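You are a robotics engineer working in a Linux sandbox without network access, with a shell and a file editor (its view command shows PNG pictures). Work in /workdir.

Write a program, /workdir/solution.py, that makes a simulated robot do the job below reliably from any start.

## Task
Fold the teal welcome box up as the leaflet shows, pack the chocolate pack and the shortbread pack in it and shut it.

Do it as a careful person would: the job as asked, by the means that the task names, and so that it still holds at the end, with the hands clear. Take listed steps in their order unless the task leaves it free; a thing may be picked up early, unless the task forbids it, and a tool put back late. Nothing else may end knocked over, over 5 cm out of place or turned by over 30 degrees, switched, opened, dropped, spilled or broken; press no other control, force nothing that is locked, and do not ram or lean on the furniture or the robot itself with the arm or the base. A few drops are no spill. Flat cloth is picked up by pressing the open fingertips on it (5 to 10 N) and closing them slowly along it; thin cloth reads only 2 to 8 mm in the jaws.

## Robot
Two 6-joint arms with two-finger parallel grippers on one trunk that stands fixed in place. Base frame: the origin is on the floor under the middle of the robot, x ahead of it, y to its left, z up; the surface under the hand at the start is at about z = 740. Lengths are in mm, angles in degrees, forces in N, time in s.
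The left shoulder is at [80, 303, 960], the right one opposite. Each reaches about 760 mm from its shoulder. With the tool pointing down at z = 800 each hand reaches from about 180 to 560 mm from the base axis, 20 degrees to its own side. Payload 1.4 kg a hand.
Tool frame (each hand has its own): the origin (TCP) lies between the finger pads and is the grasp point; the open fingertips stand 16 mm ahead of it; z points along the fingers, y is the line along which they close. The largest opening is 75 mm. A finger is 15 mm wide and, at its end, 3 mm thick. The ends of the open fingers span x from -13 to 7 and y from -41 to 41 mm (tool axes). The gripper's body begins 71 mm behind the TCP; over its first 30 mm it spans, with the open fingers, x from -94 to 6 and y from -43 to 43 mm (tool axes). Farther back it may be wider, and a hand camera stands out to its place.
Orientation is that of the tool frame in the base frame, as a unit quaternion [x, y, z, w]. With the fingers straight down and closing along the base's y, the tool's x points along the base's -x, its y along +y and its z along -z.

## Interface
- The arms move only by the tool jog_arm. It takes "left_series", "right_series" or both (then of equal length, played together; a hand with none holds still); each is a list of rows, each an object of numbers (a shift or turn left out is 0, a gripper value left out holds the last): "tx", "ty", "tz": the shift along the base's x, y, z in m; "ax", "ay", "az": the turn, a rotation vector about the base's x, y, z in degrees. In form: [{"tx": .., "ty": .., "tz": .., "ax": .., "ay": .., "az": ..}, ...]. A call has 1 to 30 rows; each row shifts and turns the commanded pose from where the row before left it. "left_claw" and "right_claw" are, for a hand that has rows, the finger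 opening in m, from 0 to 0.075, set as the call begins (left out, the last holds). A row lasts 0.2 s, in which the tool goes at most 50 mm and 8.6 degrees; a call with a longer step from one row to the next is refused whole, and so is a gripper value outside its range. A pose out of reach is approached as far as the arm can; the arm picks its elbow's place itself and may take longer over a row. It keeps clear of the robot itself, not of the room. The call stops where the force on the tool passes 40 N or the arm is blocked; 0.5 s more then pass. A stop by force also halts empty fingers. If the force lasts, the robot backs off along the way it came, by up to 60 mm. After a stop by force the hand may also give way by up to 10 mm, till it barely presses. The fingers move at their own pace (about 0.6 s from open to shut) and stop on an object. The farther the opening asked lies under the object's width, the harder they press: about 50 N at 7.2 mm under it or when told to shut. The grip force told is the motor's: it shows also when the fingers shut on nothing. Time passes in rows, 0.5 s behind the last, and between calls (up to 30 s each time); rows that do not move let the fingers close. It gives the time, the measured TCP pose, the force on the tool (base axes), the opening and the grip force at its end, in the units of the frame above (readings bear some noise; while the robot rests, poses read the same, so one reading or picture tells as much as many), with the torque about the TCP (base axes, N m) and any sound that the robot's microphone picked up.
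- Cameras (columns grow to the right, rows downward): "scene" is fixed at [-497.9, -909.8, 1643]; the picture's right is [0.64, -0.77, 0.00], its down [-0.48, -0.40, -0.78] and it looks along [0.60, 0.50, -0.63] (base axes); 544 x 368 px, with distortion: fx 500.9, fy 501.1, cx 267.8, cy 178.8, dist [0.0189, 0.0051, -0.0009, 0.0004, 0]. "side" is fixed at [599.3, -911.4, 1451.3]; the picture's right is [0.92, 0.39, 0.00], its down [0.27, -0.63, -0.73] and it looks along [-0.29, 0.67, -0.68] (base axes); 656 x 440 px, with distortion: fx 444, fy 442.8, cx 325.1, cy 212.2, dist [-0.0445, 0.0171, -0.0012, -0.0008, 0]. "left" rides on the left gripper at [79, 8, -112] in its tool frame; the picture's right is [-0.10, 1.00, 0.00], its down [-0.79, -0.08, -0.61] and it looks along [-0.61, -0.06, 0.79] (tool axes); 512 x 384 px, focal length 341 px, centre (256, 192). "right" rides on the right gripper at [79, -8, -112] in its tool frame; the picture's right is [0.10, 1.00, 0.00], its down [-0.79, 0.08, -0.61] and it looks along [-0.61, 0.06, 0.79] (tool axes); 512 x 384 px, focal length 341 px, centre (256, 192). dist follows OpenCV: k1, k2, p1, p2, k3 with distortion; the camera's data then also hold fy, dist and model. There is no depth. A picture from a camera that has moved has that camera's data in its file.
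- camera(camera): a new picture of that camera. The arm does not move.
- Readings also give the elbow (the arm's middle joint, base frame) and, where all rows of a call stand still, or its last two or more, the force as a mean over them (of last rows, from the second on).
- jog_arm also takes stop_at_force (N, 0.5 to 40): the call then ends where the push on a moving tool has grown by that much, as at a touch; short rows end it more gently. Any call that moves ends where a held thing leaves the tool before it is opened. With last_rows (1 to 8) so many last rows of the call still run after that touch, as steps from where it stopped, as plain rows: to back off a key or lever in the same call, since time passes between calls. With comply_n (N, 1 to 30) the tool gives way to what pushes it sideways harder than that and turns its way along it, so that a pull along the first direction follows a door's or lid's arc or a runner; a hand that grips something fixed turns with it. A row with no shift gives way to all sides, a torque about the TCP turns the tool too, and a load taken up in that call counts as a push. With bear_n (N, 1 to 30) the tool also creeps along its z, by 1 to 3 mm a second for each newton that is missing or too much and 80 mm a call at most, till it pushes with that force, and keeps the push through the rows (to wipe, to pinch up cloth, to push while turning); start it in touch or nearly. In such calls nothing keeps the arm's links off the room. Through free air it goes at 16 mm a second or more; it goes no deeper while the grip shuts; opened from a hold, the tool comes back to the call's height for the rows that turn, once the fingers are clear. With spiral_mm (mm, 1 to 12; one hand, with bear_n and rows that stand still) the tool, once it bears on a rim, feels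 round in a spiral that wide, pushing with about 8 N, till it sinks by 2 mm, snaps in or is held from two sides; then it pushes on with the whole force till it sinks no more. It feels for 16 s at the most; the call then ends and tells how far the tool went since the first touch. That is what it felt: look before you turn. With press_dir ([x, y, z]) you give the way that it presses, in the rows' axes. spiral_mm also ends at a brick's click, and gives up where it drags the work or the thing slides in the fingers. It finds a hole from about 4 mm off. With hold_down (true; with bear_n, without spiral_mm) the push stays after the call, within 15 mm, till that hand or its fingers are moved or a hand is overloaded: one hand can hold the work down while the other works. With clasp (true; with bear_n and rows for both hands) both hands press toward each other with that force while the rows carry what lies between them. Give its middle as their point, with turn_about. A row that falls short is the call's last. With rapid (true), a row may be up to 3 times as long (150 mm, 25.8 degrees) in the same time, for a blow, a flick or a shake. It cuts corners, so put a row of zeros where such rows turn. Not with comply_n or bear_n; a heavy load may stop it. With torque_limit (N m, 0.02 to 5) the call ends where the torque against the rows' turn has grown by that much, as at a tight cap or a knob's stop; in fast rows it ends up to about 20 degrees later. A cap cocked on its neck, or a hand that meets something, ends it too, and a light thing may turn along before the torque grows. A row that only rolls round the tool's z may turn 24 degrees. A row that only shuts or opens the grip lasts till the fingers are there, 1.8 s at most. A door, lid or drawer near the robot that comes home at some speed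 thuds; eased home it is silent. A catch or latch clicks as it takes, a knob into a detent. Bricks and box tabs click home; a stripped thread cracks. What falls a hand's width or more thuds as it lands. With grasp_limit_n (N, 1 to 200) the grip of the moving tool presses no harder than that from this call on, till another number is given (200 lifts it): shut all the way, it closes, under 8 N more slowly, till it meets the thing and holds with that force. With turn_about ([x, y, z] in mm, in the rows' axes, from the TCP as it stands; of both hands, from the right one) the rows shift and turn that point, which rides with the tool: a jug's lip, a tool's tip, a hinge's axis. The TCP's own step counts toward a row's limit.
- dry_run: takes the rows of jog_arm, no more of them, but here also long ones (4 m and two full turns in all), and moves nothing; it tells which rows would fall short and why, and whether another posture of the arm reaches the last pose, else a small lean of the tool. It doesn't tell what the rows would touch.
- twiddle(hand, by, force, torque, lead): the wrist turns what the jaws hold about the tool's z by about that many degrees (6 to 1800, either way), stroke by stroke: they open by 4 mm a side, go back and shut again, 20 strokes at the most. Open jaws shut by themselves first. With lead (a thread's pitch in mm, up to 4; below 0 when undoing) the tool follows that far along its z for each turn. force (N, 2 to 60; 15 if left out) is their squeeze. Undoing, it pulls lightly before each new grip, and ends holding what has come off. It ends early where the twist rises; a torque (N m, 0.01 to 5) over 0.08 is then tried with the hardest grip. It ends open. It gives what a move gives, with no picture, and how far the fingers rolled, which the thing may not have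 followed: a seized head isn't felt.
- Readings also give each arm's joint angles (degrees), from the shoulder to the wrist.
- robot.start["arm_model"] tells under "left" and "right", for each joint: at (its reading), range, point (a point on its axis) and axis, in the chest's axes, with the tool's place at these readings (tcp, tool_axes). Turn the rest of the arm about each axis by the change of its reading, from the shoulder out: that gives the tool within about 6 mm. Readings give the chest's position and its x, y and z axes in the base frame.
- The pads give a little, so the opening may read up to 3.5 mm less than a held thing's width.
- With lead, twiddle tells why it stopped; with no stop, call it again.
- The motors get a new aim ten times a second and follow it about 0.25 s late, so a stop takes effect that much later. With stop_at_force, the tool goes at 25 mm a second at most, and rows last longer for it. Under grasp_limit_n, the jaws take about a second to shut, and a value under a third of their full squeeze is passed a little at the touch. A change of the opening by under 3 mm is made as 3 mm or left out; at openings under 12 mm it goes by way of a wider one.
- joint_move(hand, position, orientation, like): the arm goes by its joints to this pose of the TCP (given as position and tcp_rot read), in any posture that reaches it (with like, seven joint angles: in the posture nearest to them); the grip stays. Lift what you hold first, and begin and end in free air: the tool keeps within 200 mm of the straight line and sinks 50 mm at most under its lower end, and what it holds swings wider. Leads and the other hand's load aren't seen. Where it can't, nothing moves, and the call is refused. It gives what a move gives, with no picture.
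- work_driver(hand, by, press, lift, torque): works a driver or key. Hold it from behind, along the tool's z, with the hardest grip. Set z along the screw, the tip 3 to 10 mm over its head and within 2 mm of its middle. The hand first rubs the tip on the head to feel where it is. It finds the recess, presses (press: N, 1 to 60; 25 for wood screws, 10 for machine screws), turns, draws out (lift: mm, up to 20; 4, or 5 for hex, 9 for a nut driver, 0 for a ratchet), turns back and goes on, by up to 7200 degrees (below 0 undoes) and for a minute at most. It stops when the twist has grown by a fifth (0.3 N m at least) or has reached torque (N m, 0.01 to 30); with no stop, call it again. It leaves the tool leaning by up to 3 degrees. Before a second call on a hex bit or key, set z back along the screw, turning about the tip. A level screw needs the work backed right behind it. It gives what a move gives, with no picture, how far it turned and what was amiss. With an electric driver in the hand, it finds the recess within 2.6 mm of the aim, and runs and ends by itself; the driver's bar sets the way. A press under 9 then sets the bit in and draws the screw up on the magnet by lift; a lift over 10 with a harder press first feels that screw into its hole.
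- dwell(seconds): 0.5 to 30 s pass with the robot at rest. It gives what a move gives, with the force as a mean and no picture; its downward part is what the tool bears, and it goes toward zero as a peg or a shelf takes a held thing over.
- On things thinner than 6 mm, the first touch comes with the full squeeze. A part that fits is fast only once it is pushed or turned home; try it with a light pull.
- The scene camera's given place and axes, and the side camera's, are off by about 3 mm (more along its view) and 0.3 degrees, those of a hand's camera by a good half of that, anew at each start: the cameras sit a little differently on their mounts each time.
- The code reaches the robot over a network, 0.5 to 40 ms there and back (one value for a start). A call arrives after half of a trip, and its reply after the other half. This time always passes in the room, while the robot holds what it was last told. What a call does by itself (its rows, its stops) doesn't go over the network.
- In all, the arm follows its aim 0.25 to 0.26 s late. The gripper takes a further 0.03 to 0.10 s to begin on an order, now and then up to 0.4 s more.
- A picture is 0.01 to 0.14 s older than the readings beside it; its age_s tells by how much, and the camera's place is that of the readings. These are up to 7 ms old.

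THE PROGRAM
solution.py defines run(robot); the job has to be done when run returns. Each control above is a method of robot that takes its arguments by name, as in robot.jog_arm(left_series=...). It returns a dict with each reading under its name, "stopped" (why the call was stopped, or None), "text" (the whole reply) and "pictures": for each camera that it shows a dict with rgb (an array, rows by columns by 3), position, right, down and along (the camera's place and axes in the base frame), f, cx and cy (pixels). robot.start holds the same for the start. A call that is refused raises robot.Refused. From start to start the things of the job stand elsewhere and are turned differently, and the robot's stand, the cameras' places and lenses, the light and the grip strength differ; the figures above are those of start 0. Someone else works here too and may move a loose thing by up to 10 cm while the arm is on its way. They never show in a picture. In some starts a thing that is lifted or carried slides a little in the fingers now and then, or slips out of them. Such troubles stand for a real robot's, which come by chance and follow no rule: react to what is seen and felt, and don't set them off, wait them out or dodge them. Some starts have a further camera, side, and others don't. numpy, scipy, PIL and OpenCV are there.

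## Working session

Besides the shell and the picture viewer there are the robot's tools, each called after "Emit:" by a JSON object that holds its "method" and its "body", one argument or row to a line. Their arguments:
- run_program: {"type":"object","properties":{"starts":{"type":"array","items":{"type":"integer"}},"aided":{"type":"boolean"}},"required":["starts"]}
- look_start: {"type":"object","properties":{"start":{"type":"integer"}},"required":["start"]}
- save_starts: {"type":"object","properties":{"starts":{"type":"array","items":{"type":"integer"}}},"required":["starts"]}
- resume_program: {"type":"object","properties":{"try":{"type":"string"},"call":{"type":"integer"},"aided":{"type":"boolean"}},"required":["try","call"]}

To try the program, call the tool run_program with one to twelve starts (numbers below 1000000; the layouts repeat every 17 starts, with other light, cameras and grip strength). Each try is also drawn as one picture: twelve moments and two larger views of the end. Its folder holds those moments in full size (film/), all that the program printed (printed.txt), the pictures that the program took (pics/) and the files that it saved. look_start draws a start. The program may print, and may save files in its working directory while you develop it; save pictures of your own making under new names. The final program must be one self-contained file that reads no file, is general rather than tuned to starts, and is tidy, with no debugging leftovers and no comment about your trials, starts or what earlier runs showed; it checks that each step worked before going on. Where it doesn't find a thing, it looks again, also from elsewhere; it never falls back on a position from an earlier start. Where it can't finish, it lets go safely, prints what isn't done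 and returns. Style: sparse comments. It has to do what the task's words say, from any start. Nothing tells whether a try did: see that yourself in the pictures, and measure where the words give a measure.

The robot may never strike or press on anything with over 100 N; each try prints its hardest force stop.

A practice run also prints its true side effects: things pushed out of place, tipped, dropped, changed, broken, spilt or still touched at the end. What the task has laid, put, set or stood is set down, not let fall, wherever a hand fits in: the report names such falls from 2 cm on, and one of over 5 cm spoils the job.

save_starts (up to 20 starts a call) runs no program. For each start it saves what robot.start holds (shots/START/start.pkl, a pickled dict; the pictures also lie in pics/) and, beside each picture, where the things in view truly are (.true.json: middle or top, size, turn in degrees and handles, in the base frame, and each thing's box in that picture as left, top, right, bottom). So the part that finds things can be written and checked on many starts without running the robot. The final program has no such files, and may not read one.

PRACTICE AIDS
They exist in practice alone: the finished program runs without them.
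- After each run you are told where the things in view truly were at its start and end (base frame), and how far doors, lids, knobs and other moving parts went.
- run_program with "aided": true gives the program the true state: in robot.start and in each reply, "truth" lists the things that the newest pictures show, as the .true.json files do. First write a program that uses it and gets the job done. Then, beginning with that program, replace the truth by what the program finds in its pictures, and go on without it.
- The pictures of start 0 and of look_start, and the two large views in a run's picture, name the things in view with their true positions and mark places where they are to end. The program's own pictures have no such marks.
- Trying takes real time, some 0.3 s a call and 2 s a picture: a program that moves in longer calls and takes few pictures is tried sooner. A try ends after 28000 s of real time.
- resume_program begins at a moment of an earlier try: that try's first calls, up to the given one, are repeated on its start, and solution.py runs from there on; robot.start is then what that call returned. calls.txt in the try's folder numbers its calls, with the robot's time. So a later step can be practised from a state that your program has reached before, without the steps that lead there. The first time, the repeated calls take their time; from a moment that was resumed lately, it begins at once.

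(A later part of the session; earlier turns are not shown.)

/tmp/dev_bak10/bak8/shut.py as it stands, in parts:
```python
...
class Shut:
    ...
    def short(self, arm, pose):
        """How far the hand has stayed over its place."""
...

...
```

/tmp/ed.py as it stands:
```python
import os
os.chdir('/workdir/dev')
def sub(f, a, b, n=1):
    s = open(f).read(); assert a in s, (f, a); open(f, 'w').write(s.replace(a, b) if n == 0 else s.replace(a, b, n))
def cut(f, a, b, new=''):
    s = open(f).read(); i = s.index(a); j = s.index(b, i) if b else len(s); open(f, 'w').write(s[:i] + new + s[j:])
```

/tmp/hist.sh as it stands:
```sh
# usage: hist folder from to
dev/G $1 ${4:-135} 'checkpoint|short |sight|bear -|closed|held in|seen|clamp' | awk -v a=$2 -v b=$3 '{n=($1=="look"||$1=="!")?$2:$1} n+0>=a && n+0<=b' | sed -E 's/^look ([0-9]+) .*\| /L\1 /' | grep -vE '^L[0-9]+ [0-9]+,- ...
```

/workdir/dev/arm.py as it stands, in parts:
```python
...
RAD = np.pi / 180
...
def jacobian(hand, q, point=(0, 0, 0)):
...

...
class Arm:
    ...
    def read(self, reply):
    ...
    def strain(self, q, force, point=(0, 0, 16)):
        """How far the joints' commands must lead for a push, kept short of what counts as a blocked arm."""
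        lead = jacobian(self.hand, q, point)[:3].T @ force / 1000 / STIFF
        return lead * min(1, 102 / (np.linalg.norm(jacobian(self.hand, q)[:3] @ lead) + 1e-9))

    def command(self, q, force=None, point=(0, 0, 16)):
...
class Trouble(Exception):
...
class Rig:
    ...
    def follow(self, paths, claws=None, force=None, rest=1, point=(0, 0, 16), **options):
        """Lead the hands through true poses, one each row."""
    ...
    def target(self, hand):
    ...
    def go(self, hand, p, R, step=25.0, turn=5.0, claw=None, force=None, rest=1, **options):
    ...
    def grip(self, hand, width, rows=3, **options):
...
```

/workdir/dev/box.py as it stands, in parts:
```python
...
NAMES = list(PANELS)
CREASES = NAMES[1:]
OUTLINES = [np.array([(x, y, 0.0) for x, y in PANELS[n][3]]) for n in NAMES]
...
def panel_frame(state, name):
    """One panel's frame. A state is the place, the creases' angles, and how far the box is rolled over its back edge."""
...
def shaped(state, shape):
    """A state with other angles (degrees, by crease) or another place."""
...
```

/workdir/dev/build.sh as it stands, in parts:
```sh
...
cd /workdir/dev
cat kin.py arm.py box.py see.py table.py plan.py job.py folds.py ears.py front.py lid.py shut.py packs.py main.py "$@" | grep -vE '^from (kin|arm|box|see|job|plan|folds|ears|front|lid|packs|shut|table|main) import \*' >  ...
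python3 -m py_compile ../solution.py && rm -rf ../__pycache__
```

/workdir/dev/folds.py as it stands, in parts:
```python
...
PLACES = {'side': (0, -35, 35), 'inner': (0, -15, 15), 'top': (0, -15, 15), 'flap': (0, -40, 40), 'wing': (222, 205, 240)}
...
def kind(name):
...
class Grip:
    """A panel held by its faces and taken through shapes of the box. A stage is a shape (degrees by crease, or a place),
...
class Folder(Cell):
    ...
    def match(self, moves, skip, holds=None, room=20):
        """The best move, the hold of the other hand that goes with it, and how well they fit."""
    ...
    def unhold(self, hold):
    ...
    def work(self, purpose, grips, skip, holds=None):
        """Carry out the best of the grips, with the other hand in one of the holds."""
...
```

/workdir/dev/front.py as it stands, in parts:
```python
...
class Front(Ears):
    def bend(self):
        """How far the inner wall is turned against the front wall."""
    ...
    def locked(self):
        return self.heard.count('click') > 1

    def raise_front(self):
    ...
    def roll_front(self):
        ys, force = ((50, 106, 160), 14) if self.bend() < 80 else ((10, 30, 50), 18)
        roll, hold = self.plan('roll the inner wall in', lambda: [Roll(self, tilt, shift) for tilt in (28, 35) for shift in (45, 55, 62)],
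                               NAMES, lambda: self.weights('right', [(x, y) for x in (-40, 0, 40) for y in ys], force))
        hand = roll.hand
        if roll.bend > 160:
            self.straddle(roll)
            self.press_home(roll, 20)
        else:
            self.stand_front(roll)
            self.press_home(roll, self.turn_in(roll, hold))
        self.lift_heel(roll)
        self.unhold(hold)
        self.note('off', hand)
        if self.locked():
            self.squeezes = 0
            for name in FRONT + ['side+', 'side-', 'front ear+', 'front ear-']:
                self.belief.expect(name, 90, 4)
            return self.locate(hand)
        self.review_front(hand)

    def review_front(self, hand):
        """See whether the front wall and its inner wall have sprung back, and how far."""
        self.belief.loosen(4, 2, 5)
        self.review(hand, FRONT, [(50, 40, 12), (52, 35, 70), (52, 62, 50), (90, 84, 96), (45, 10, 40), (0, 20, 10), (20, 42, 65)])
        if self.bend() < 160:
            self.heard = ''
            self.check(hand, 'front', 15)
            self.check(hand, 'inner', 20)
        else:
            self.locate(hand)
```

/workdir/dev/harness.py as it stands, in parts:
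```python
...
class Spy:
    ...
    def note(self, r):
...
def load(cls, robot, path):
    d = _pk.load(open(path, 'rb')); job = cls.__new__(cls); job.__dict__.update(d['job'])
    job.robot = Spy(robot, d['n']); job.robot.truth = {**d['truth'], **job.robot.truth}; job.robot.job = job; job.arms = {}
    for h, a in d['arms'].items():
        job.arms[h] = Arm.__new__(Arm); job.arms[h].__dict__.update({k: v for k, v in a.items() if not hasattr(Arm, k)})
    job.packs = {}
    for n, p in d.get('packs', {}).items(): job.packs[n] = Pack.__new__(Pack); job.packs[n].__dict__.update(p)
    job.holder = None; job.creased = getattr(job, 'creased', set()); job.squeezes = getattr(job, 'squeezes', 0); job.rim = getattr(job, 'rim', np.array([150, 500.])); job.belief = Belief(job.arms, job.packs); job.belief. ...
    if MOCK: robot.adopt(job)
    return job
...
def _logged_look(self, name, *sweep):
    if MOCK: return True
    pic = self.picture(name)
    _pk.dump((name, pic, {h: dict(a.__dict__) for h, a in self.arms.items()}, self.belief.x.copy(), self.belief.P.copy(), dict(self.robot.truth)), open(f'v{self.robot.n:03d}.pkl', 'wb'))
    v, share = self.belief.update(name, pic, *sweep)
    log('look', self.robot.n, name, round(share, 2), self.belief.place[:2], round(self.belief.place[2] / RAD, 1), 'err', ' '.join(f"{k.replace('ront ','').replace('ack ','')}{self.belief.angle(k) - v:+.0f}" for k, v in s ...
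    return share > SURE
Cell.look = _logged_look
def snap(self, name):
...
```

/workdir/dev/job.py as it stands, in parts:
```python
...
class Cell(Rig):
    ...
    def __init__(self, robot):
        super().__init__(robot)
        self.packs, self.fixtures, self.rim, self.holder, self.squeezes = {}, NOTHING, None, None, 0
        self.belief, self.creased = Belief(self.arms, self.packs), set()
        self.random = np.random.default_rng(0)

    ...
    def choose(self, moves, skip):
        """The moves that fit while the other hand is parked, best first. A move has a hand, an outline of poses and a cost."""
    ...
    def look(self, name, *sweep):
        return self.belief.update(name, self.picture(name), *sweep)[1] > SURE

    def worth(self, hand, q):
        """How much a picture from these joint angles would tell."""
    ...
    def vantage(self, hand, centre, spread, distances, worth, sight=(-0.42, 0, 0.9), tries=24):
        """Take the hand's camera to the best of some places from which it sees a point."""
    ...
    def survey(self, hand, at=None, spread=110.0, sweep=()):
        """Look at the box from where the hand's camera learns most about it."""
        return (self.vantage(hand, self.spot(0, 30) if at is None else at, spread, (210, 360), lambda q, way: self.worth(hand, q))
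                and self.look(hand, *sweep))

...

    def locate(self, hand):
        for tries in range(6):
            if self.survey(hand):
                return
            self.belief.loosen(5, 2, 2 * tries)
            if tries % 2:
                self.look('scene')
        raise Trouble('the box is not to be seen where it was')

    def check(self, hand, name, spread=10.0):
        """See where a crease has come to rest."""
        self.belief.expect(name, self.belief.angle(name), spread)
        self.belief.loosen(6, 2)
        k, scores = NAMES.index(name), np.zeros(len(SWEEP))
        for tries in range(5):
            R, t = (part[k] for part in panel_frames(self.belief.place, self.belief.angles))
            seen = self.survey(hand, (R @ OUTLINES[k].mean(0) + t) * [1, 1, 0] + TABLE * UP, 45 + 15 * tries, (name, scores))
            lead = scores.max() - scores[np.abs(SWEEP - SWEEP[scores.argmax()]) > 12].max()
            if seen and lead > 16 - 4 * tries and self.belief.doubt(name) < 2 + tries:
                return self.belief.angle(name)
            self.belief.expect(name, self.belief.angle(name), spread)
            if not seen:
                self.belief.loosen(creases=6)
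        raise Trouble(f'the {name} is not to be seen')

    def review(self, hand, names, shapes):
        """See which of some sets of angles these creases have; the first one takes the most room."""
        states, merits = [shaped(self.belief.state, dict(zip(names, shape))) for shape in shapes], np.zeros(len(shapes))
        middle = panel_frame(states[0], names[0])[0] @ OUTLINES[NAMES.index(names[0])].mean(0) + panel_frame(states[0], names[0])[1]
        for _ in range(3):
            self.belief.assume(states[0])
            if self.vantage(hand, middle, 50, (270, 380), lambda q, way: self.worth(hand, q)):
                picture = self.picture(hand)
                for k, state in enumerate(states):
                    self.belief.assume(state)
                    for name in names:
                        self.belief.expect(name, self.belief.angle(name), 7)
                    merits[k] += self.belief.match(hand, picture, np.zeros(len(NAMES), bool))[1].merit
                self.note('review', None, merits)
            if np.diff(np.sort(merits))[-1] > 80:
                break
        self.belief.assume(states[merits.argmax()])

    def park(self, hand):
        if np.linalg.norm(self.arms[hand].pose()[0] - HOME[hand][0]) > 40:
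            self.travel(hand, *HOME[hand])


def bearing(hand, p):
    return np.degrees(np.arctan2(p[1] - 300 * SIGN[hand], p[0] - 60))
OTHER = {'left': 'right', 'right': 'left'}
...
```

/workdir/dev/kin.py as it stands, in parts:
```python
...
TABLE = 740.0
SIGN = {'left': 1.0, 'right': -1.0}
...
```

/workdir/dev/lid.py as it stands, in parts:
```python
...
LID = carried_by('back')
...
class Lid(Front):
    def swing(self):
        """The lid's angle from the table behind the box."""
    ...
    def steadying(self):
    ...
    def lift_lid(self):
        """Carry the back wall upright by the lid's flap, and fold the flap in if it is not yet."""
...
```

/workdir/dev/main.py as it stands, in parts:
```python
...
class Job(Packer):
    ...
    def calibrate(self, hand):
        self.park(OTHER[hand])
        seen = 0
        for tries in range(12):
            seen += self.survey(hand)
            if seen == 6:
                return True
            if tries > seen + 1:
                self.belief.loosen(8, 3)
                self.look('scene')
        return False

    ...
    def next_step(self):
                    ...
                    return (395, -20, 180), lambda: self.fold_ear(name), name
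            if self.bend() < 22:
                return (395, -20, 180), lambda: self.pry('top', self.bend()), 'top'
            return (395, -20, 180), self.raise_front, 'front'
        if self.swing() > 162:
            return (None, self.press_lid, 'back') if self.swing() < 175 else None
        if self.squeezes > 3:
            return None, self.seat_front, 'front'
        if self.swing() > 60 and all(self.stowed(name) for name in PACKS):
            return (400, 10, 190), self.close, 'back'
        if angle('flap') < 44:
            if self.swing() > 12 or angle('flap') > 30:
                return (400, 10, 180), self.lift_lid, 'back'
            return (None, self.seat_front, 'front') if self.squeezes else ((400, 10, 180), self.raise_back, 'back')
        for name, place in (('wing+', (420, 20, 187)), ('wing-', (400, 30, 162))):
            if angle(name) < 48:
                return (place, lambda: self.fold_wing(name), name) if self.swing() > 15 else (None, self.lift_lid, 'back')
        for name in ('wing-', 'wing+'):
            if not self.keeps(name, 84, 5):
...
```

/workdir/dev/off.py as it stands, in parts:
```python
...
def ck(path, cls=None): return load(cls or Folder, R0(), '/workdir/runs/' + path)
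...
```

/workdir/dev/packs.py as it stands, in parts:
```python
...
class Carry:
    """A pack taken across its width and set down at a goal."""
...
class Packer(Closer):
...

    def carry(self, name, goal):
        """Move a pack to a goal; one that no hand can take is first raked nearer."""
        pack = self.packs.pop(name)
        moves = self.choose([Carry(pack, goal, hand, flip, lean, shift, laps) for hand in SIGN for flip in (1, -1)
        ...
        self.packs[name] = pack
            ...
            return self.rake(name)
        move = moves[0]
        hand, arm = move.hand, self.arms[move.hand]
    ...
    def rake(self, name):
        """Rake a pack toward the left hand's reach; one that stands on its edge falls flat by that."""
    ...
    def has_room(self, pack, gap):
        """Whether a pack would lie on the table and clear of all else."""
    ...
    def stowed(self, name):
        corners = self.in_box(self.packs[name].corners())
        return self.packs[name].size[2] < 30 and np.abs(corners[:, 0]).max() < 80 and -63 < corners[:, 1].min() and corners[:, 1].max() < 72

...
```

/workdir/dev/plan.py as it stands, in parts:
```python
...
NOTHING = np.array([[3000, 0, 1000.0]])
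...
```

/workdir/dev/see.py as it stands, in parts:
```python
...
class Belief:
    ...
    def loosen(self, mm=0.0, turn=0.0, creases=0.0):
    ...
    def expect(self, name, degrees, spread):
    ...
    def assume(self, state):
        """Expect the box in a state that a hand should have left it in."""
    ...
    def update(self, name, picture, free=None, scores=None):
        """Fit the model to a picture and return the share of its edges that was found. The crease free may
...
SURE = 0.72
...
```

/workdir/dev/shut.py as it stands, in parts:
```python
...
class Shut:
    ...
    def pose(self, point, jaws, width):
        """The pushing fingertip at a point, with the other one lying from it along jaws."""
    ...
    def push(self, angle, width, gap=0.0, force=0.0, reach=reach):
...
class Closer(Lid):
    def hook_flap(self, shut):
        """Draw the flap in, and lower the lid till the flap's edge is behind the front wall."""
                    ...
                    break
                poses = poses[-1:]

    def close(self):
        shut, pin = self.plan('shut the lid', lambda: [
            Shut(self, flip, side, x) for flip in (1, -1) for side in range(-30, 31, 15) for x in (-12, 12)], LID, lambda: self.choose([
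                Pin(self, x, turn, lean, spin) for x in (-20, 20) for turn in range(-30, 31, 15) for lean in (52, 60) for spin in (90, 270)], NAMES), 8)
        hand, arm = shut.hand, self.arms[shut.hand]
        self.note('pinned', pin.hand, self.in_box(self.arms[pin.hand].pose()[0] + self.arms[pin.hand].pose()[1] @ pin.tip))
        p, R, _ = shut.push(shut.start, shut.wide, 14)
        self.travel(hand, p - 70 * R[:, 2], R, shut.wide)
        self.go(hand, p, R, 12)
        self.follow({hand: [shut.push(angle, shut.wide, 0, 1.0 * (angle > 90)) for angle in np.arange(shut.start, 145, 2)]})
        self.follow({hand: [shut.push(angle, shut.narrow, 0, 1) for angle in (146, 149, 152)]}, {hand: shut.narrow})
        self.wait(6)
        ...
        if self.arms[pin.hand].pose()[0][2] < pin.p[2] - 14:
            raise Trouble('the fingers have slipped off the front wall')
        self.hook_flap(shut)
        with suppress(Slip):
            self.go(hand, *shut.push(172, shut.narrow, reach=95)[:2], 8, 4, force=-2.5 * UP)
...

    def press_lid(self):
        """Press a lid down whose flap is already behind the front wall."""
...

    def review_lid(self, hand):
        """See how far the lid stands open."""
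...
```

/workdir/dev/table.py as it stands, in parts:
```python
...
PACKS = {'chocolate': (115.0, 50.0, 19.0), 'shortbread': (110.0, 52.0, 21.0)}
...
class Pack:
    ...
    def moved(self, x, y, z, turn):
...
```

View /tmp/env.png

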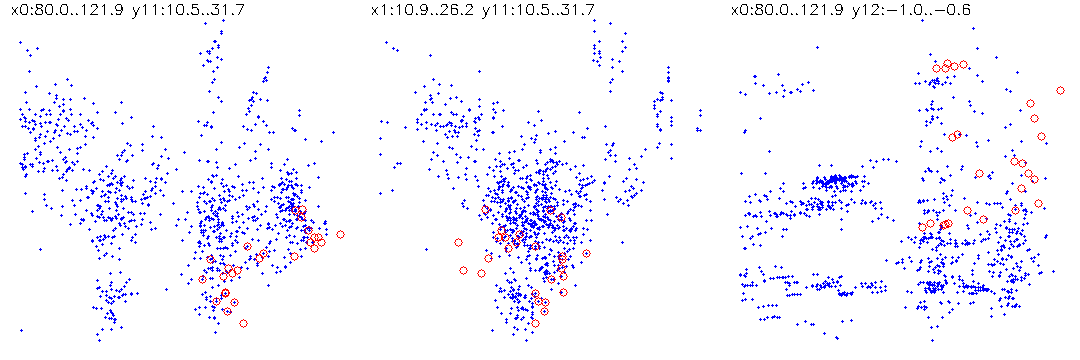

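```bash
cd /workdir; bash /tmp/hist.sh 092_start1700 932 962 180; echo; bash /tmp/hist.sh 092_start1704 715 735 180; echo; bash /tmp/hist.sh 092_start1703 60 165 180 | head -40; echo; grep -A14 " free " runs/092_start1723/log.txt | cut -c1-130 | tail -13; grep -A12 " free " runs/092_start1726/log.txt | cut -c1-130 | tail -11
```

```text
932 stage 1 tip [-87.1 -15.5 31.6] w 2.2 398,-1 y-171 
936 shut the lid (1, -15, -12) (20, 15, 60, 90) 0.21 398,-2 y-171 
 ! 942 jog_arm stopped in row 6 (left hand): the arm was blocked (hand on something outside)
942 TROUBLE stopped in row 6 (left hand): the arm was blocked (hand on something outside) 398,-2 y-172 
949 review [ 65. 84. 82. 124. 82. 40. 42.] 398,-2 y-172 
951 review [155. 208. 198. 278. 161. 74. 113.] 398,-2 y-172 
953 review [170. 279. 268. 440. 168. 93. 139.] 398,-2 y-172 
957 review [ 18. 20. 99. 245. 51. 112. 109. 109.] 398,-2 y-172 

715 shut tip [92.8 -4.9 25.9] w 2.3 51.9 395,35 y161 
716 stage 1 tip [77.1 35.8 26.3] w 2.3 402,12 y175 
720 bend the wing- ('right', 1, 12, 222, 36, 34) None 1 402,12 y175 
 ! 727 jog_arm stopped in row 1 (right hand): the force on the tool passed its limit at 40 N 
727 TROUBLE stopped in row 1 (right hand): the force on the tool passed its limit at 40 N  402,12 y175 z746 t3 bear+=85 lid=-0
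734 review [114. 193. 173. 194. 75. 101. 155.] 402,12 y175 

101 rim [136. 464.] 265,-176 y147 
118 TROUBLE the shortbread pack is out of reach 265,-176 y147 
125 carry shortbread ('left', -1, 20, 28, 1) 0.01 265,-176 y147 
130 took tip [ 226.6 -284.8 6.9] w 51.0 24.5 265,-176 y147 
138 carried tip [ 175.9 -480.5 7.7] w 51.0 24.7 0.7 265,-176 y147 
144 carry chocolate ('left', -1, 0, 0, 0) 1 265,-176 y147 
149 took tip [ 97.1 -319.5 3.3] w 46.9 0.1 265,-176 y147 
150 TROUBLE the chocolate pack was missed 265,-176 y147 
161 carry chocolate ('left', -1, 0, 0, 0) 0.71 265,-176 y147 

891 review  [ 58.  29.   3. -73. -65. 233. 236. 229.] T 399,4 y-171 
893 review  [ 79.  94.  38. -80. -94. 364. 363. 363.] T 399,4 y-171 
look 895 right 0.79 [396.3   6.6] 189.2 err bear+-5 bear--8 top+3 back+38 lid-32 flap-27 wing--3 | T 399,4 y-171 
look 897 right 0.5 [396.3   6.6] 189.2 err bear+-5 bear--8 top+3 back+38 lid-32 flap-27 wing--3 | T 399,4 y-171 
look 899 right 0.84 [396.2   7.6] 189.3 err side-+3 bear+-5 bear--13 front+4 top+3 back-3 lid-23 flap-27 wing--3 | T 399,4 y-171 
   seen back 85 true 88 in 6
look 901 right 0.94 [395.7   7.9] 189.3 err bear+-6 bear--12 front+3 back-3 flap-27 wing++4 wing--3 | T 399,4 y-171 
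   seen lid 95 true 94 in 2
look 903 right 0.87 [396.4   4.1] 189.5 err bear+-5 bear--9 top+3 flap-26 wing++3 wing--3 | T 399,4 y-171 
look 905 right 0.96 [397.    5.8] 189.6 err bear+-5 bear--10 top+3 flap-28 wing++3 wing--3 | T 399,4 y-171 
look 907 right 0.86 [396.4   6. ] 189.5 err bear+-5 bear--10 top+3 flap-13 wing++4 wing--3 | T 399,4 y-171 
look 909 right 0.88 [396.6   5.9] 189.5 err bear+-5 bear--9 top+3 lid-3 flap+26 wing++4 wing--3 | T 399,4 y-171 
look 911 right 0.94 [396.6   5.8] 189.4 err bear+-5 bear--9 top+3 lid-3 flap+26 wing++4 wing--3 | T 399,4 y-171 
976 review  [-43. -42.   7.  36.  26. 268. 221. 262.] T 396,0 y-171 
978 review  [-33. -40. -54.  28.  44. 422. 377. 418.] T 396,0 y-171 
look 980 right 0.76 [401.9   6.4] 188.7 err bear+-5 bear--8 back+32 lid-33 flap-26 | T 396,0 y-171 
look 982 right 0.49 [401.9   6.4] 188.7 err bear+-5 bear--8 back+32 lid-33 flap-26 | T 396,0 y-171 
look 984 right 0.66 [401.9   6.4] 188.7 err bear+-5 bear--8 back+32 lid-33 flap-26 | T 396,0 y-171 
look 986 right 0.74 [402.    5.1] 188.6 err side+-3 fear+-9 bear++4 bear--13 back+38 lid-33 flap-26 | T 396,0 y-171 
   seen back 126 true 88 in 8
look 988 right 0.69 [402.    5.1] 188.6 err side+-3 fear+-9 bear++4 bear--13 back+38 lid-33 flap-26 | T 396,0 y-171 
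look 990 right 0.84 [403.4   1. ] 188.4 err fear+-14 bear++10 bear--6 front-6 inner-3 back+38 lid+55 flap-26 | T 396,0 y-171 
look 992 right 0.4 [403.4   1. ] 188.4 err fear+-14 bear++10 bear--6 front-6 inner-3 back+38 lid+55 flap-26 | T 396,0 y-171 
look 994 right 0.58 [403.4   1. ] 188.4 err fear+-14 bear++10 bear--6 front-6 inner-3 back+38 lid+55 flap-26 | T 396,0 y-171 
```

```bash
cd /workdir; ls runs/092_start1732/ck_1[12]* runs/092_start1726/ck_9* ; cat dev/off.py; cat dev/plan.py | sed -n '/^class Space/,$p'; sed -n '/^PANELS/,/^def panel_frames/p' dev/box.py | head -70
```

```text
runs/092_start1726/ck_910.pkl
runs/092_start1726/ck_932.pkl
runs/092_start1732/ck_1117.pkl
runs/092_start1732/ck_1139.pkl
runs/092_start1732/ck_1203.pkl
runs/092_start1732/ck_127.pkl
# offline access to a checkpoint
import os, runpy, numpy as np
os.environ['MOCK'] = '1'; os.makedirs('/tmp/mock', exist_ok=True); os.chdir('/tmp/mock')
G = runpy.run_path('/workdir/solution.py'); G = G['run'].__globals__; globals().update({k: v for k, v in G.items() if not k.startswith('__')})
class R0:
    start = {}; Refused = Exception
    def adopt(s, j): pass
def ck(path, cls=None): return load(cls or Folder, R0(), '/workdir/runs/' + path)
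def marks(J, moves, skip, beside=None, n=6):
    out = []
    for m in moves:
        other = J.arms[OTHER[m.hand]]
        poses = beside.outline() if beside else [(*HOME[other.hand], 75)]
        S = J.space(m.hand, skip, [(other.solve(*p[:2])[0], p[2]) for p in poses]); S.marks = np.full(4, -9.)
        f = S.rate(m.outline()); out.append((f - m.cost, m.options, round(f, 2), round(m.cost, 2), np.round(S.marks, 2).tolist()))
    for o in sorted(out, key=lambda o: -o[0])[:n]: print(*o[1:])
class Space:
    """What one hand has to keep clear of."""

    def __init__(self, arm, other, postures, things, brushed, fixtures):
        """postures: the joint angles and openings that the other arm has or will have."""
        self.arm = arm
        poses = [(*real_fk(other.hand, q, other.cal), width) for q, width in postures]
        self.other_hand = cKDTree(np.vstack([hand_cloud(round(width)) @ R.T + p for p, R, width in poses]))
        self.other_arm = cKDTree(np.vstack([arm_spine(other.hand, q) for q, _ in postures]))
        self.things, self.brushed, self.fixtures = cKDTree(things), cKDTree(brushed), cKDTree(fixtures)

    def guarded(self, q, width):
        """Distance of a commanded pose from where the robot's own guard would hold it back."""
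        p, R = fk(self.arm.hand, q)
        local = hand_cloud(round(width))
        return min(box_distance(local[local[:, 0] < 8] @ R.T + p, PLATFORM) - 43,
                   box_distance(local[local[:, 0] >= 8] @ R.T + p, PLATFORM) - 29)

    def rate(self, poses):
        """How well the hand fits into these poses (position, axes, opening, push): 1 is roomy, under 0 it does not."""
        solved = [self.arm.solve(*pose[:2]) for pose in poses]
        marks = [min(margin for _, margin in solved) / RAD - 6]
        if marks[0] < 0 or max(np.abs(a[0] - b[0]).max() for a in solved for b in solved) > 3.3:
            return -1.0
        work = rest = guard = np.inf
        for (p, R, width, push), (q, _) in zip(poses, solved):
            local = hand_cloud(round(width))
            cloud = local @ R.T + p
            upper = cloud[local[:, 2] < -20]
            work = min(work, self.things.query(cloud, distance_upper_bound=20)[0].min(),
                       self.brushed.query(upper, distance_upper_bound=20)[0].min(), upper[:, 2].min() - TABLE)
            rest = min(rest, self.gaps(q, width)[1])
            lead = self.arm.strain(q, push)
            guard = min(guard, self.guarded(q, width), self.guarded(q + lead, width))
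            marks.append(min((q + lead - Q_LO).min(), (Q_HI - q - lead).min()) / RAD - 3)
        self.marks = np.array([min(marks) / 16, (work - 4) / 14, (rest - 10) / 25, (guard - 8) / 20])
        return min(self.marks.min(), 1)

    def gaps(self, q, width):
        """Distances to the work and the table, and to the robot and the furniture."""
        p, R = real_fk(self.arm.hand, q, self.arm.cal)
        cloud, spine = hand_cloud(round(width)) @ R.T + p, arm_spine(self.arm.hand, q)

        def near(tree, points, bound=70):
            return min(tree.query(points, distance_upper_bound=bound)[0].min(), bound)
        work = min(near(self.things, cloud), cloud[:, 2].min() - TABLE)
        rest = min(near(self.other_hand, cloud), near(self.other_arm, cloud, 112) - 42, near(self.other_hand, spine, 112) - 42,
                   near(self.other_arm, spine, 154) - 84, near(self.fixtures, cloud), near(self.fixtures, spine, 112) - 42,
                   box_distance(cloud, PLATFORM) - 12, self.guarded(q, width) + 15, box_distance(cloud, MAST), box_distance(spine, MAST) - 42)
        return work, rest


def joint_line(hand, a, b, step=40.0, turn=7.0):
    reach = np.linalg.norm(jacobian(hand, (a + b) / 2) @ (b - a) * [1, 1, 1, 0, 0, 0])
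    n = int(np.ceil(max(reach / step, np.abs(b - a).max() / RAD / turn, 1)))
    return [a + (b - a) * (k + 1) / n for k in range(n)]


def frame(z, y):
    """Tool axes with the fingers along z and closing as nearly along y as can be."""
    z = unit(z)
    y = unit(y - z * (z @ y))
    return np.c_[np.cross(y, z), y, z]


def heading(degrees):
    return np.array([np.cos(degrees * RAD), np.sin(degrees * RAD), 0])


def leaning(toward, lean, spin):
    """Tool axes: fingers down with the camera on the side spin, then tipped by lean so that they point toward a heading."""
    return rot(np.cross(heading(toward), UP) * lean * RAD) @ rz((spin - 180) * RAD) @ DOWN
PANELS = make_panels()
NAMES = list(PANELS)
CREASES = NAMES[1:]
OUTLINES = [np.array([(x, y, 0.0) for x, y in PANELS[n][3]]) for n in NAMES]
MOVED_BY = np.zeros((len(NAMES), len(CREASES)), bool)
for _k, _name in enumerate(CREASES):
    MOVED_BY[_k + 1] = MOVED_BY[NAMES.index(PANELS[_name][0])]
    MOVED_BY[_k + 1, _k] = True
CREASE_AT, CREASE_AXIS = (np.array([(*PANELS[name][k], 0.0) for name in CREASES]) for k in (1, 2))


def panel_frames(place, angles):
```

```bash
cd /workdir/dev; cat > /tmp/e3.py <<'E'
exec(open('/tmp/ed.py').read())
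sub('arm.py', """        return lead * min(1, 102 / (np.linalg.norm(jacobian(self.hand, q)[:3] @ lead) + 1e-9))
""", """        far = np.linalg.norm(jacobian(self.hand, q)[:3] @ lead)
        return lead / max(1, far / 108, (far - 2.6 * np.linalg.norm(force)) / 55)
""")
# looks give their share
sub('job.py', """        return self.belief.update(name, self.picture(name), *sweep)[1] > SURE
""", """        return self.belief.update(name, self.picture(name), *sweep)[1]
""")
sub('harness.py', "    if MOCK: return True\n    pic = self.picture(name)\n    _pk.dump((name, pic, {h: dict(a.__dict__) for h, a in self.arms.items()}, self.belief.x.copy(), self.belief.P.copy(), dict(self.robot.truth)), open(f'v{self.robot.n:03d}.pkl', 'wb'))\n    v, share", "    if MOCK: return 1\n    pic = self.picture(name)\n    _pk.dump((name, pic, {h: dict(a.__dict__) for h, a in self.arms.items()}, self.belief.x.copy(), self.belief.P.copy(), dict(self.robot.truth)), open(f'v{self.robot.n:03d}.pkl', 'wb'))\n    v, share")
sub('harness.py', "    return share > SURE\n", "    return share\n")
sub('job.py', '"""Look at the box from where the hand\'s camera learns most about it."""', '"""Look at the box from where the hand\'s camera learns most about it; give the share of its edges that was found."""')
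cut('job.py', "    def locate(self, hand):", "    def check(self", '''    def locate(self, hand):
        for tries in range(7):
            self.belief.loosen(5, 2, 2 * tries)
            if self.survey(hand) > max(0.86 - 0.05 * tries, SURE):
                return
            if tries in (3, 5):
                self.look('scene')
        raise Trouble('the box is not to be seen where it was')

''')
sub('job.py', "45 + 15 * tries, (name, scores))\n", "45 + 15 * tries, (name, scores)) > SURE\n")
sub('main.py', "seen += self.survey(hand)\n", "seen += self.survey(hand) > SURE\n")
cut('job.py', "    def review(self, hand", "    def park(self", '''    def review(self, hand, names, shapes):
        """See which of some sets of angles these creases are nearest to; the first one takes the most room."""
        belief, rows = self.belief, [CREASES.index(name) for name in names]
        states, merits = [shaped(belief.state, dict(zip(names, shape))) for shape in shapes], np.zeros(len(shapes))
        R, t = panel_frame(states[0], names[0])
        found = np.array(shapes, float)
        for _ in range(3):
            belief.assume(states[0])
            if self.vantage(hand, R @ OUTLINES[NAMES.index(names[0])].mean(0) + t, 50, (270, 380), lambda q, way: self.worth(hand, q)):
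                picture = self.picture(hand)
                for k, shape in enumerate(shapes):
                    for name, angle in zip(names, shape):
                        belief.expect(name, angle, 7)
                    fit = belief.match(hand, picture, np.zeros(len(NAMES), bool))[1]
                    merits[k] += fit.merit
                    if fit.share > SURE:
                        found[k] = shape + fit.y[9:][rows] / RAD
                self.note('review', None, merits, found[merits.argmax()])
            if np.diff(np.sort(merits))[-1] > 80:
                break
        for name, angle in zip(names, found[merits.argmax()]):
            belief.expect(name, angle, 8)

''')
# the front counts as undone only after a close look
cut('front.py', "        if self.bend() < 160:\n            self.heard = ''", None, """        if self.bend() > 160:
            return self.locate(hand)
        self.check(hand, 'front', 15)
        self.check(hand, 'inner', 20)
        if self.bend() < 160:
            self.heard, self.pressings = '', 0
""")
sub('front.py', """        return self.heard.count('click') > 1
""", """        \"\"\"Whether both tabs have clicked, or else the inner wall has stayed down through several pressings.\"\"\"
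        return self.heard.count('click') + self.pressings > 1 and self.pressings != 1 or self.heard.count('click') > 1
""")
sub('front.py', "        return self.heard.count('click') + self.pressings > 1 and self.pressings != 1 or self.heard.count('click') > 1\n", "        return self.heard.count('click') > 1 or self.pressings > 2\n")
sub('front.py', """            return self.locate(hand)
        self.review_front(hand)
""", """            return self.locate(hand)
        self.pressings += 1
        self.review_front(hand)
""")
sub('job.py', "self.holder, self.squeezes = {}, NOTHING, None, None, 0\n", "self.holder = {}, NOTHING, None, None\n        self.squeezes = self.pressings = 0\n")
sub('harness.py', "job.holder = None;", "job.holder = None; job.pressings = getattr(job, 'pressings', 0);")
# reopening
sub('shut.py', "    def press_lid(self):", '''    def reopen(self):
        """Take back the set of the lid's crease, with which the wings would catch on the back ears."""
        ends = [[({}, 0, 0), ({'back': back, 'lid': lid}, 0, 9), ({'lid': 0}, 0, 0)] for back, lid in ((50, -10), (55, 0))]
        hand = self.work('open the lid again', lambda: [
            Grip(self, name, 'right', flip, lean, shift, 20, stages, abs(lean) / 200 + stages[1][0]['lid'] / 30)
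            for name in ('flap', 'wing+') for shift in PLACES[kind(name)] for flip in (1, -1) for lean in range(-75, 76, 15) for stages in ends],
            LID, self.steadying)
        self.review_lid(hand)

    def press_lid(self):''')
E
python3 /tmp/e3.py; grep -n "survey(\|\.look(" *.py | grep -vE "^(old_|x[0-9]|a[0-9]|e[0-9]|t[0-9]|o[0-9]|vt|f1|k0|lift|pry)" ; ./build.sh harness.py xb.py x21.py; cat > /tmp/t1.py <<'E'
exec(open('/workdir/dev/off.py').read())
J = ck('092_start1732/ck_1203.pkl', Job)
print(J.belief.place, {n: round(J.belief.angle(n)) for n in CREASES})
ends = [[({}, 0, 0), ({'back': back, 'lid': lid}, 0, 9), ({'lid': 0}, 0, 0)] for back, lid in ((50, -10), (55, 0))]
for place in ([400, 10, 190], [400, 10, 175], [400, 40, 165]):
    J.belief.assume(shaped(J.belief.state, {'place': np.array(place) * [1, 1, RAD]}))
    for name in ('flap', 'wing+'):
        g = lambda: [Grip(J, name, 'right', flip, lean, shift, 20, stages, abs(lean) / 200 + stages[1][0]['lid'] / 30) for shift in PLACES[kind(name)] for flip in (1, -1) for lean in range(-75, 76, 15) for stages in ends]
        m, h, fit = J.match(g, LID, J.steadying)
        print(place, name, len(J.choose(g(), LID)), len(J.steadying()), m and m.options, h and h.options, round(fit, 2))
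E
python3 /tmp/t1.py
```

```text
job.py:144:    def survey(self, hand, at=None, spread=110.0, sweep=()):
job.py:147:                and self.look(hand, *sweep))
job.py:158:            if self.survey(hand) > max(0.86 - 0.05 * tries, SURE):
job.py:161:                self.look('scene')
job.py:171:            seen = self.survey(hand, (R @ OUTLINES[k].mean(0) + t) * [1, 1, 0] + TABLE * UP, 45 + 15 * tries, (name, scores)) > SURE
main.py:31:        self.look('scene')
main.py:48:            seen += self.survey(hand) > SURE
main.py:53:                self.look('scene')
xb.py:14:    if MOCK: J.survey(hand); return J.belief.angle(name)
[405.7  14.1   3.3] {'front': 89, 'top': 85, 'inner': 98, 'back': 51, 'lid': 52, 'flap': 42, 'side+': 89, 'front ear+': 85, 'back ear+': 87, 'wing+': 84, 'side-': 90, 'front ear-': 81, 'back ear-': 87, 'wing-': 97}
[400, 10, 190] flap 17 5 ('right', 1, -60, 40, {'back': 50, 'lid': -10}) ('left', -1, 0, 0, {}) 0.19
[400, 10, 190] wing+ 0 5 None None 0.0
[400, 10, 175] flap 5 5 ('right', 1, -75, 0, {'back': 55, 'lid': 0}) ('left', -1, 0, 0, {}) 0.12
[400, 10, 175] wing+ 0 5 None None 0.0
[400, 40, 165] flap 2 4 None None 0.0
[400, 40, 165] wing+ 0 4 None None 0.0
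```

```bash
cd /workdir/dev; cat > /tmp/e4.py <<'E'
exec(open('/tmp/ed.py').read())
cut('shut.py', "    def reopen(self):", "    def press_lid(self):", '''    def reopen(self):
        """Take the set out of the lid's crease, with which the wings would catch on the back ears."""
        hand = self.work('open the lid again', lambda: [
            Grip(self, 'flap', 'right', flip, lean, shift, 20, [({}, 0, 0), ({'back': back, 'lid': -12}, 0, 9), ({'lid': 0}, 0, 0)], abs(lean) / 200)
            for flip in (1, -1) for lean in range(-75, 76, 15) for shift in (0, 40, 60) for back in (50, 65)], LID, self.steadying)
        self.review_lid(hand)
        if self.swing() < 75:
            self.lift_lid()

''')
sub('shut.py', """                poses = poses[-1:]

""", """                poses = poses[-1:]
        return short[2] > -9

    def let_up(self, shut, pin, why):
        with suppress(Slip):
            self.grip(shut.hand, shut.wide)
        self.follow({shut.hand: [shut.push(angle, shut.wide, 4) for angle in range(152, 108, -4)]})
        p, R = self.target(shut.hand)
        self.go(shut.hand, p - 70 * R[:, 2], R, 12)
        self.unhold(pin)
        raise Trouble(why)

""")
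sub('shut.py', """            raise Trouble('the fingers have slipped off the front wall')
        self.hook_flap(shut)
""", """            self.let_up(shut, pin, 'the fingers have slipped off the front wall')
        if arm.pose()[0][2] > self.target(hand)[0][2] + 15:
            self.let_up(shut, pin, 'the lid does not come down')
        if not self.hook_flap(shut):
            self.let_up(shut, pin, 'the flap does not go in')
""")
sub('shut.py', """    def close(self):
""", """    def close(self):
        for hand in ('right', 'left'):
            self.park(OTHER[hand])
            self.locate(hand)
""")
sub('main.py', """        if self.swing() > 60 and all(self.stowed(name) for name in PACKS):
            return (400, 10, 190), self.close, 'back'
""", """        if angle('lid') > 25:
            return (400, 10, 190), self.reopen, 'back'
""")
sub('packs.py', "-63 < corners", "-66 < corners")
cut('packs.py', "    def carry(self, name, goal):", "        move = moves[0]", '''    def carries(self, name, goal):
        pack = self.packs.pop(name)
        moves = self.choose([Carry(pack, goal, hand, flip, lean, shift, laps) for hand in SIGN for flip in (1, -1)
                             for lean in range(-40, 41, 10) for shift in (0, 28) for laps in (0, 1)], ()) if pack.size[2] < 30 else []
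        self.packs[name] = pack
        return moves

    def carry(self, name, goal):
        """Move a pack to a goal. If no hand can, it is first carried or raked nearer to the left hand."""
        pack = self.packs[name]
        stops = [pack.moved(x - pack.centre[0], y - pack.centre[1], TABLE + pack.size[2] / 2 - pack.centre[2], 0)
                 for x, y in ((300, 170), (330, 100), (420, 170), (400, 100), (270, 220), (480, 120))]
        stops = [stop for stop in stops if np.linalg.norm(stop.centre - pack.centre) > 50 and self.has_room(stop, 15)]
        moves = next(filter(None, (self.carries(name, end) for end in [goal] + stops)), None)
        if not moves:
            return self.rake(name)
''')
E
python3 /tmp/e4.py; grep -n "def moved" -A4 table.py; ./X 092_start1732/ck_1139.pkl "J.belief.loosen(6,3); J.finish()"; sed -n '/def close/,/def reopen/p' shut.py | head -5
```

```text
80:    def moved(self, x, y, z, turn):
81-        return Pack(self.size, self.centre + [x, y, z], self.yaw + turn)
82-
83-
84-def pack_votes(view, name):
    def close(self):
        for hand in ('right', 'left'):
            self.park(OTHER[hand])
            self.locate(hand)
        shut, pin = self.plan('shut the lid', lambda: [
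```

```bash
cd /workdir/dev; ./X 092_start1732/ck_1203.pkl "J.finish()"
```

```text
(no output)
```

Emit:
{"method": "resume_program", "body": {
  "try": "092_start1732",
  "call": 1203,
  "aided": true
}}

```text
start 1732: the program ran to its end; ended at 3384 s after 447 calls; force stops 1, the hardest at 40 N; side effects: none; picture: runs/093_start1732/film.png
truly, at the start (base frame, mm): teal welcome box middle [398.0, -181.0, 741.0], turned -164.0 degrees; chocolate pack middle [500.0, 55.0, 749.0], turned -134.0 degrees; teal welcome box inside top [399.0, -182.0, 743.0], turned -164.0 degrees; shortbread pack middle [298.0, 82.0, 750.0], turned -49.0 degrees; teal welcome box inner wall middle [355.0, -25.0, 741.0], turned to 0.0 degrees (shut 90.0, open 0.0); teal welcome box right lid wing middle [353.0, -412.0, 741.0], turned to 0.0 degrees (shut 90.0, open 0.0); teal welcome box wall top middle [363.0, -51.0, 741.0], turned to -0.0 degrees (shut 90.0, open 0.0); teal welcome box front wall middle [370.0, -78.0, 741.0], turned to -0.0 degrees (shut 90.0, open 0.0); teal welcome box right back ear middle [315.0, -314.0, 741.0], turned to 0.0 degrees (shut 90.0, open 0.0); teal welcome box right front ear middle [258.0, -108.0, 741.0], turned to -0.0 degrees (shut 90.0, open 0.0); teal welcome box left front ear middle [481.0, -46.0, 741.0], turned to -0.0 degrees (shut 90.0, open 0.0); teal welcome box lid flap middle [480.0, -473.0, 741.0], turned to 0.0 degrees (shut 90.0, open 0.0); teal welcome box lid middle [454.0, -380.0, 741.0], turned to 0.0 degrees (shut 90.0, open 0.0); teal welcome box back wall middle [427.0, -283.0, 741.0], turned to -0.0 degrees (shut 90.0, open 0.0); teal welcome box right side middle [287.0, -212.0, 741.0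], turned to 0.0 degrees (shut 90.0, open 0.0); teal welcome box left side middle [510.0, -150.0, 741.0], turned to 0.0 degrees (shut 90.0, open 0.0)
truly, at the end (base frame, mm): teal welcome box middle [301.0, 89.0, 741.0], turned -146.0 degrees; chocolate pack middle [337.0, 106.0, 752.0], turned -58.0 degrees; teal welcome box inside top [302.0, 88.0, 743.0], turned -146.0 degrees; shortbread pack middle [274.0, 63.0, 753.0], turned -58.0 degrees; teal welcome box left lid wing middle [467.0, -4.0, 817.0], turned to 95.1 degrees (shut 90.0, open 0.0); teal welcome box left back ear middle [402.0, 56.0, 767.0], turned to 77.9 degrees (shut 90.0, open 0.0); teal welcome box left side middle [378.0, 140.0, 766.0], turned to 88.5 degrees (shut 90.0, open 0.0); teal welcome box lid middle [403.0, -62.0, 802.0], turned to 43.9 degrees (shut 90.0, open 0.0); teal welcome box lid flap middle [429.0, -101.0, 878.0], turned to 53.3 degrees (shut 90.0, open 0.0); teal welcome box back wall middle [361.0, 1.0, 743.0], turned to 4.0 degrees (shut 90.0, open 0.0); teal welcome box wall top middle [257.0, 154.0, 791.0], turned to 77.2 degrees (shut 90.0, open 0.0); teal welcome box left front ear middle [310.0, 189.0, 767.0], turned to 89.9 degrees (shut 90.0, open 0.0); teal welcome box right back ear middle [293.0, -15.0, 766.0], turned to 83.4 degrees (shut 90.0, open 0.0); teal welcome box inner wall middle [259.0, 151.0, 768.0], turned to 101.8 degrees (shut 90.0, open 0.0); teal welcome box right lid wing middle [322.0, -102.0, 817.0], turned to 81.4 degrees (shut 90.0, open 0.0); teal welcome box front wall middle [256.0, 157.0, 766.0], turned to 89.6 degrees (shut 90.0, open 0.0)
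truly, parts that move: teal welcome box inner wall turns from 90 (shut) to 0 (open) degrees: 0 at the start, -0.1 to 127.3 on the way, 101.8 at the end; teal welcome box right lid wing turns from 90 (shut) to 0 (open) degrees: 0 at the start, 0 to 143.7 on the way, 81.4 at the end; teal welcome box wall top turns from 90 (shut) to 0 (open) degrees: -0 at the start, -0.2 to 90.9 on the way, 77.2 at the end; teal welcome box front wall turns from 90 (shut) to 0 (open) degrees: -0 at the start, -1.7 to 95 on the way, 89.6 at the end; teal welcome box right back ear turns from 90 (shut) to 0 (open) degrees: 0 at the start, -1.1 to 141.7 on the way, 83.4 at the end; teal welcome box right front ear turns from 90 (shut) to 0 (open) degrees: -0 at the start, -0.5 to 141.7 on the way, 89.6 at the end; teal welcome box left front ear turns from 90 (shut) to 0 (open) degrees: -0 at the start, -0 to 131.5 on the way, 89.9 at the end; teal welcome box lid flap turns from 90 (shut) to 0 (open) degrees: 0 at the start, -5.4 to 107.9 on the way, 53.3 at the end
```

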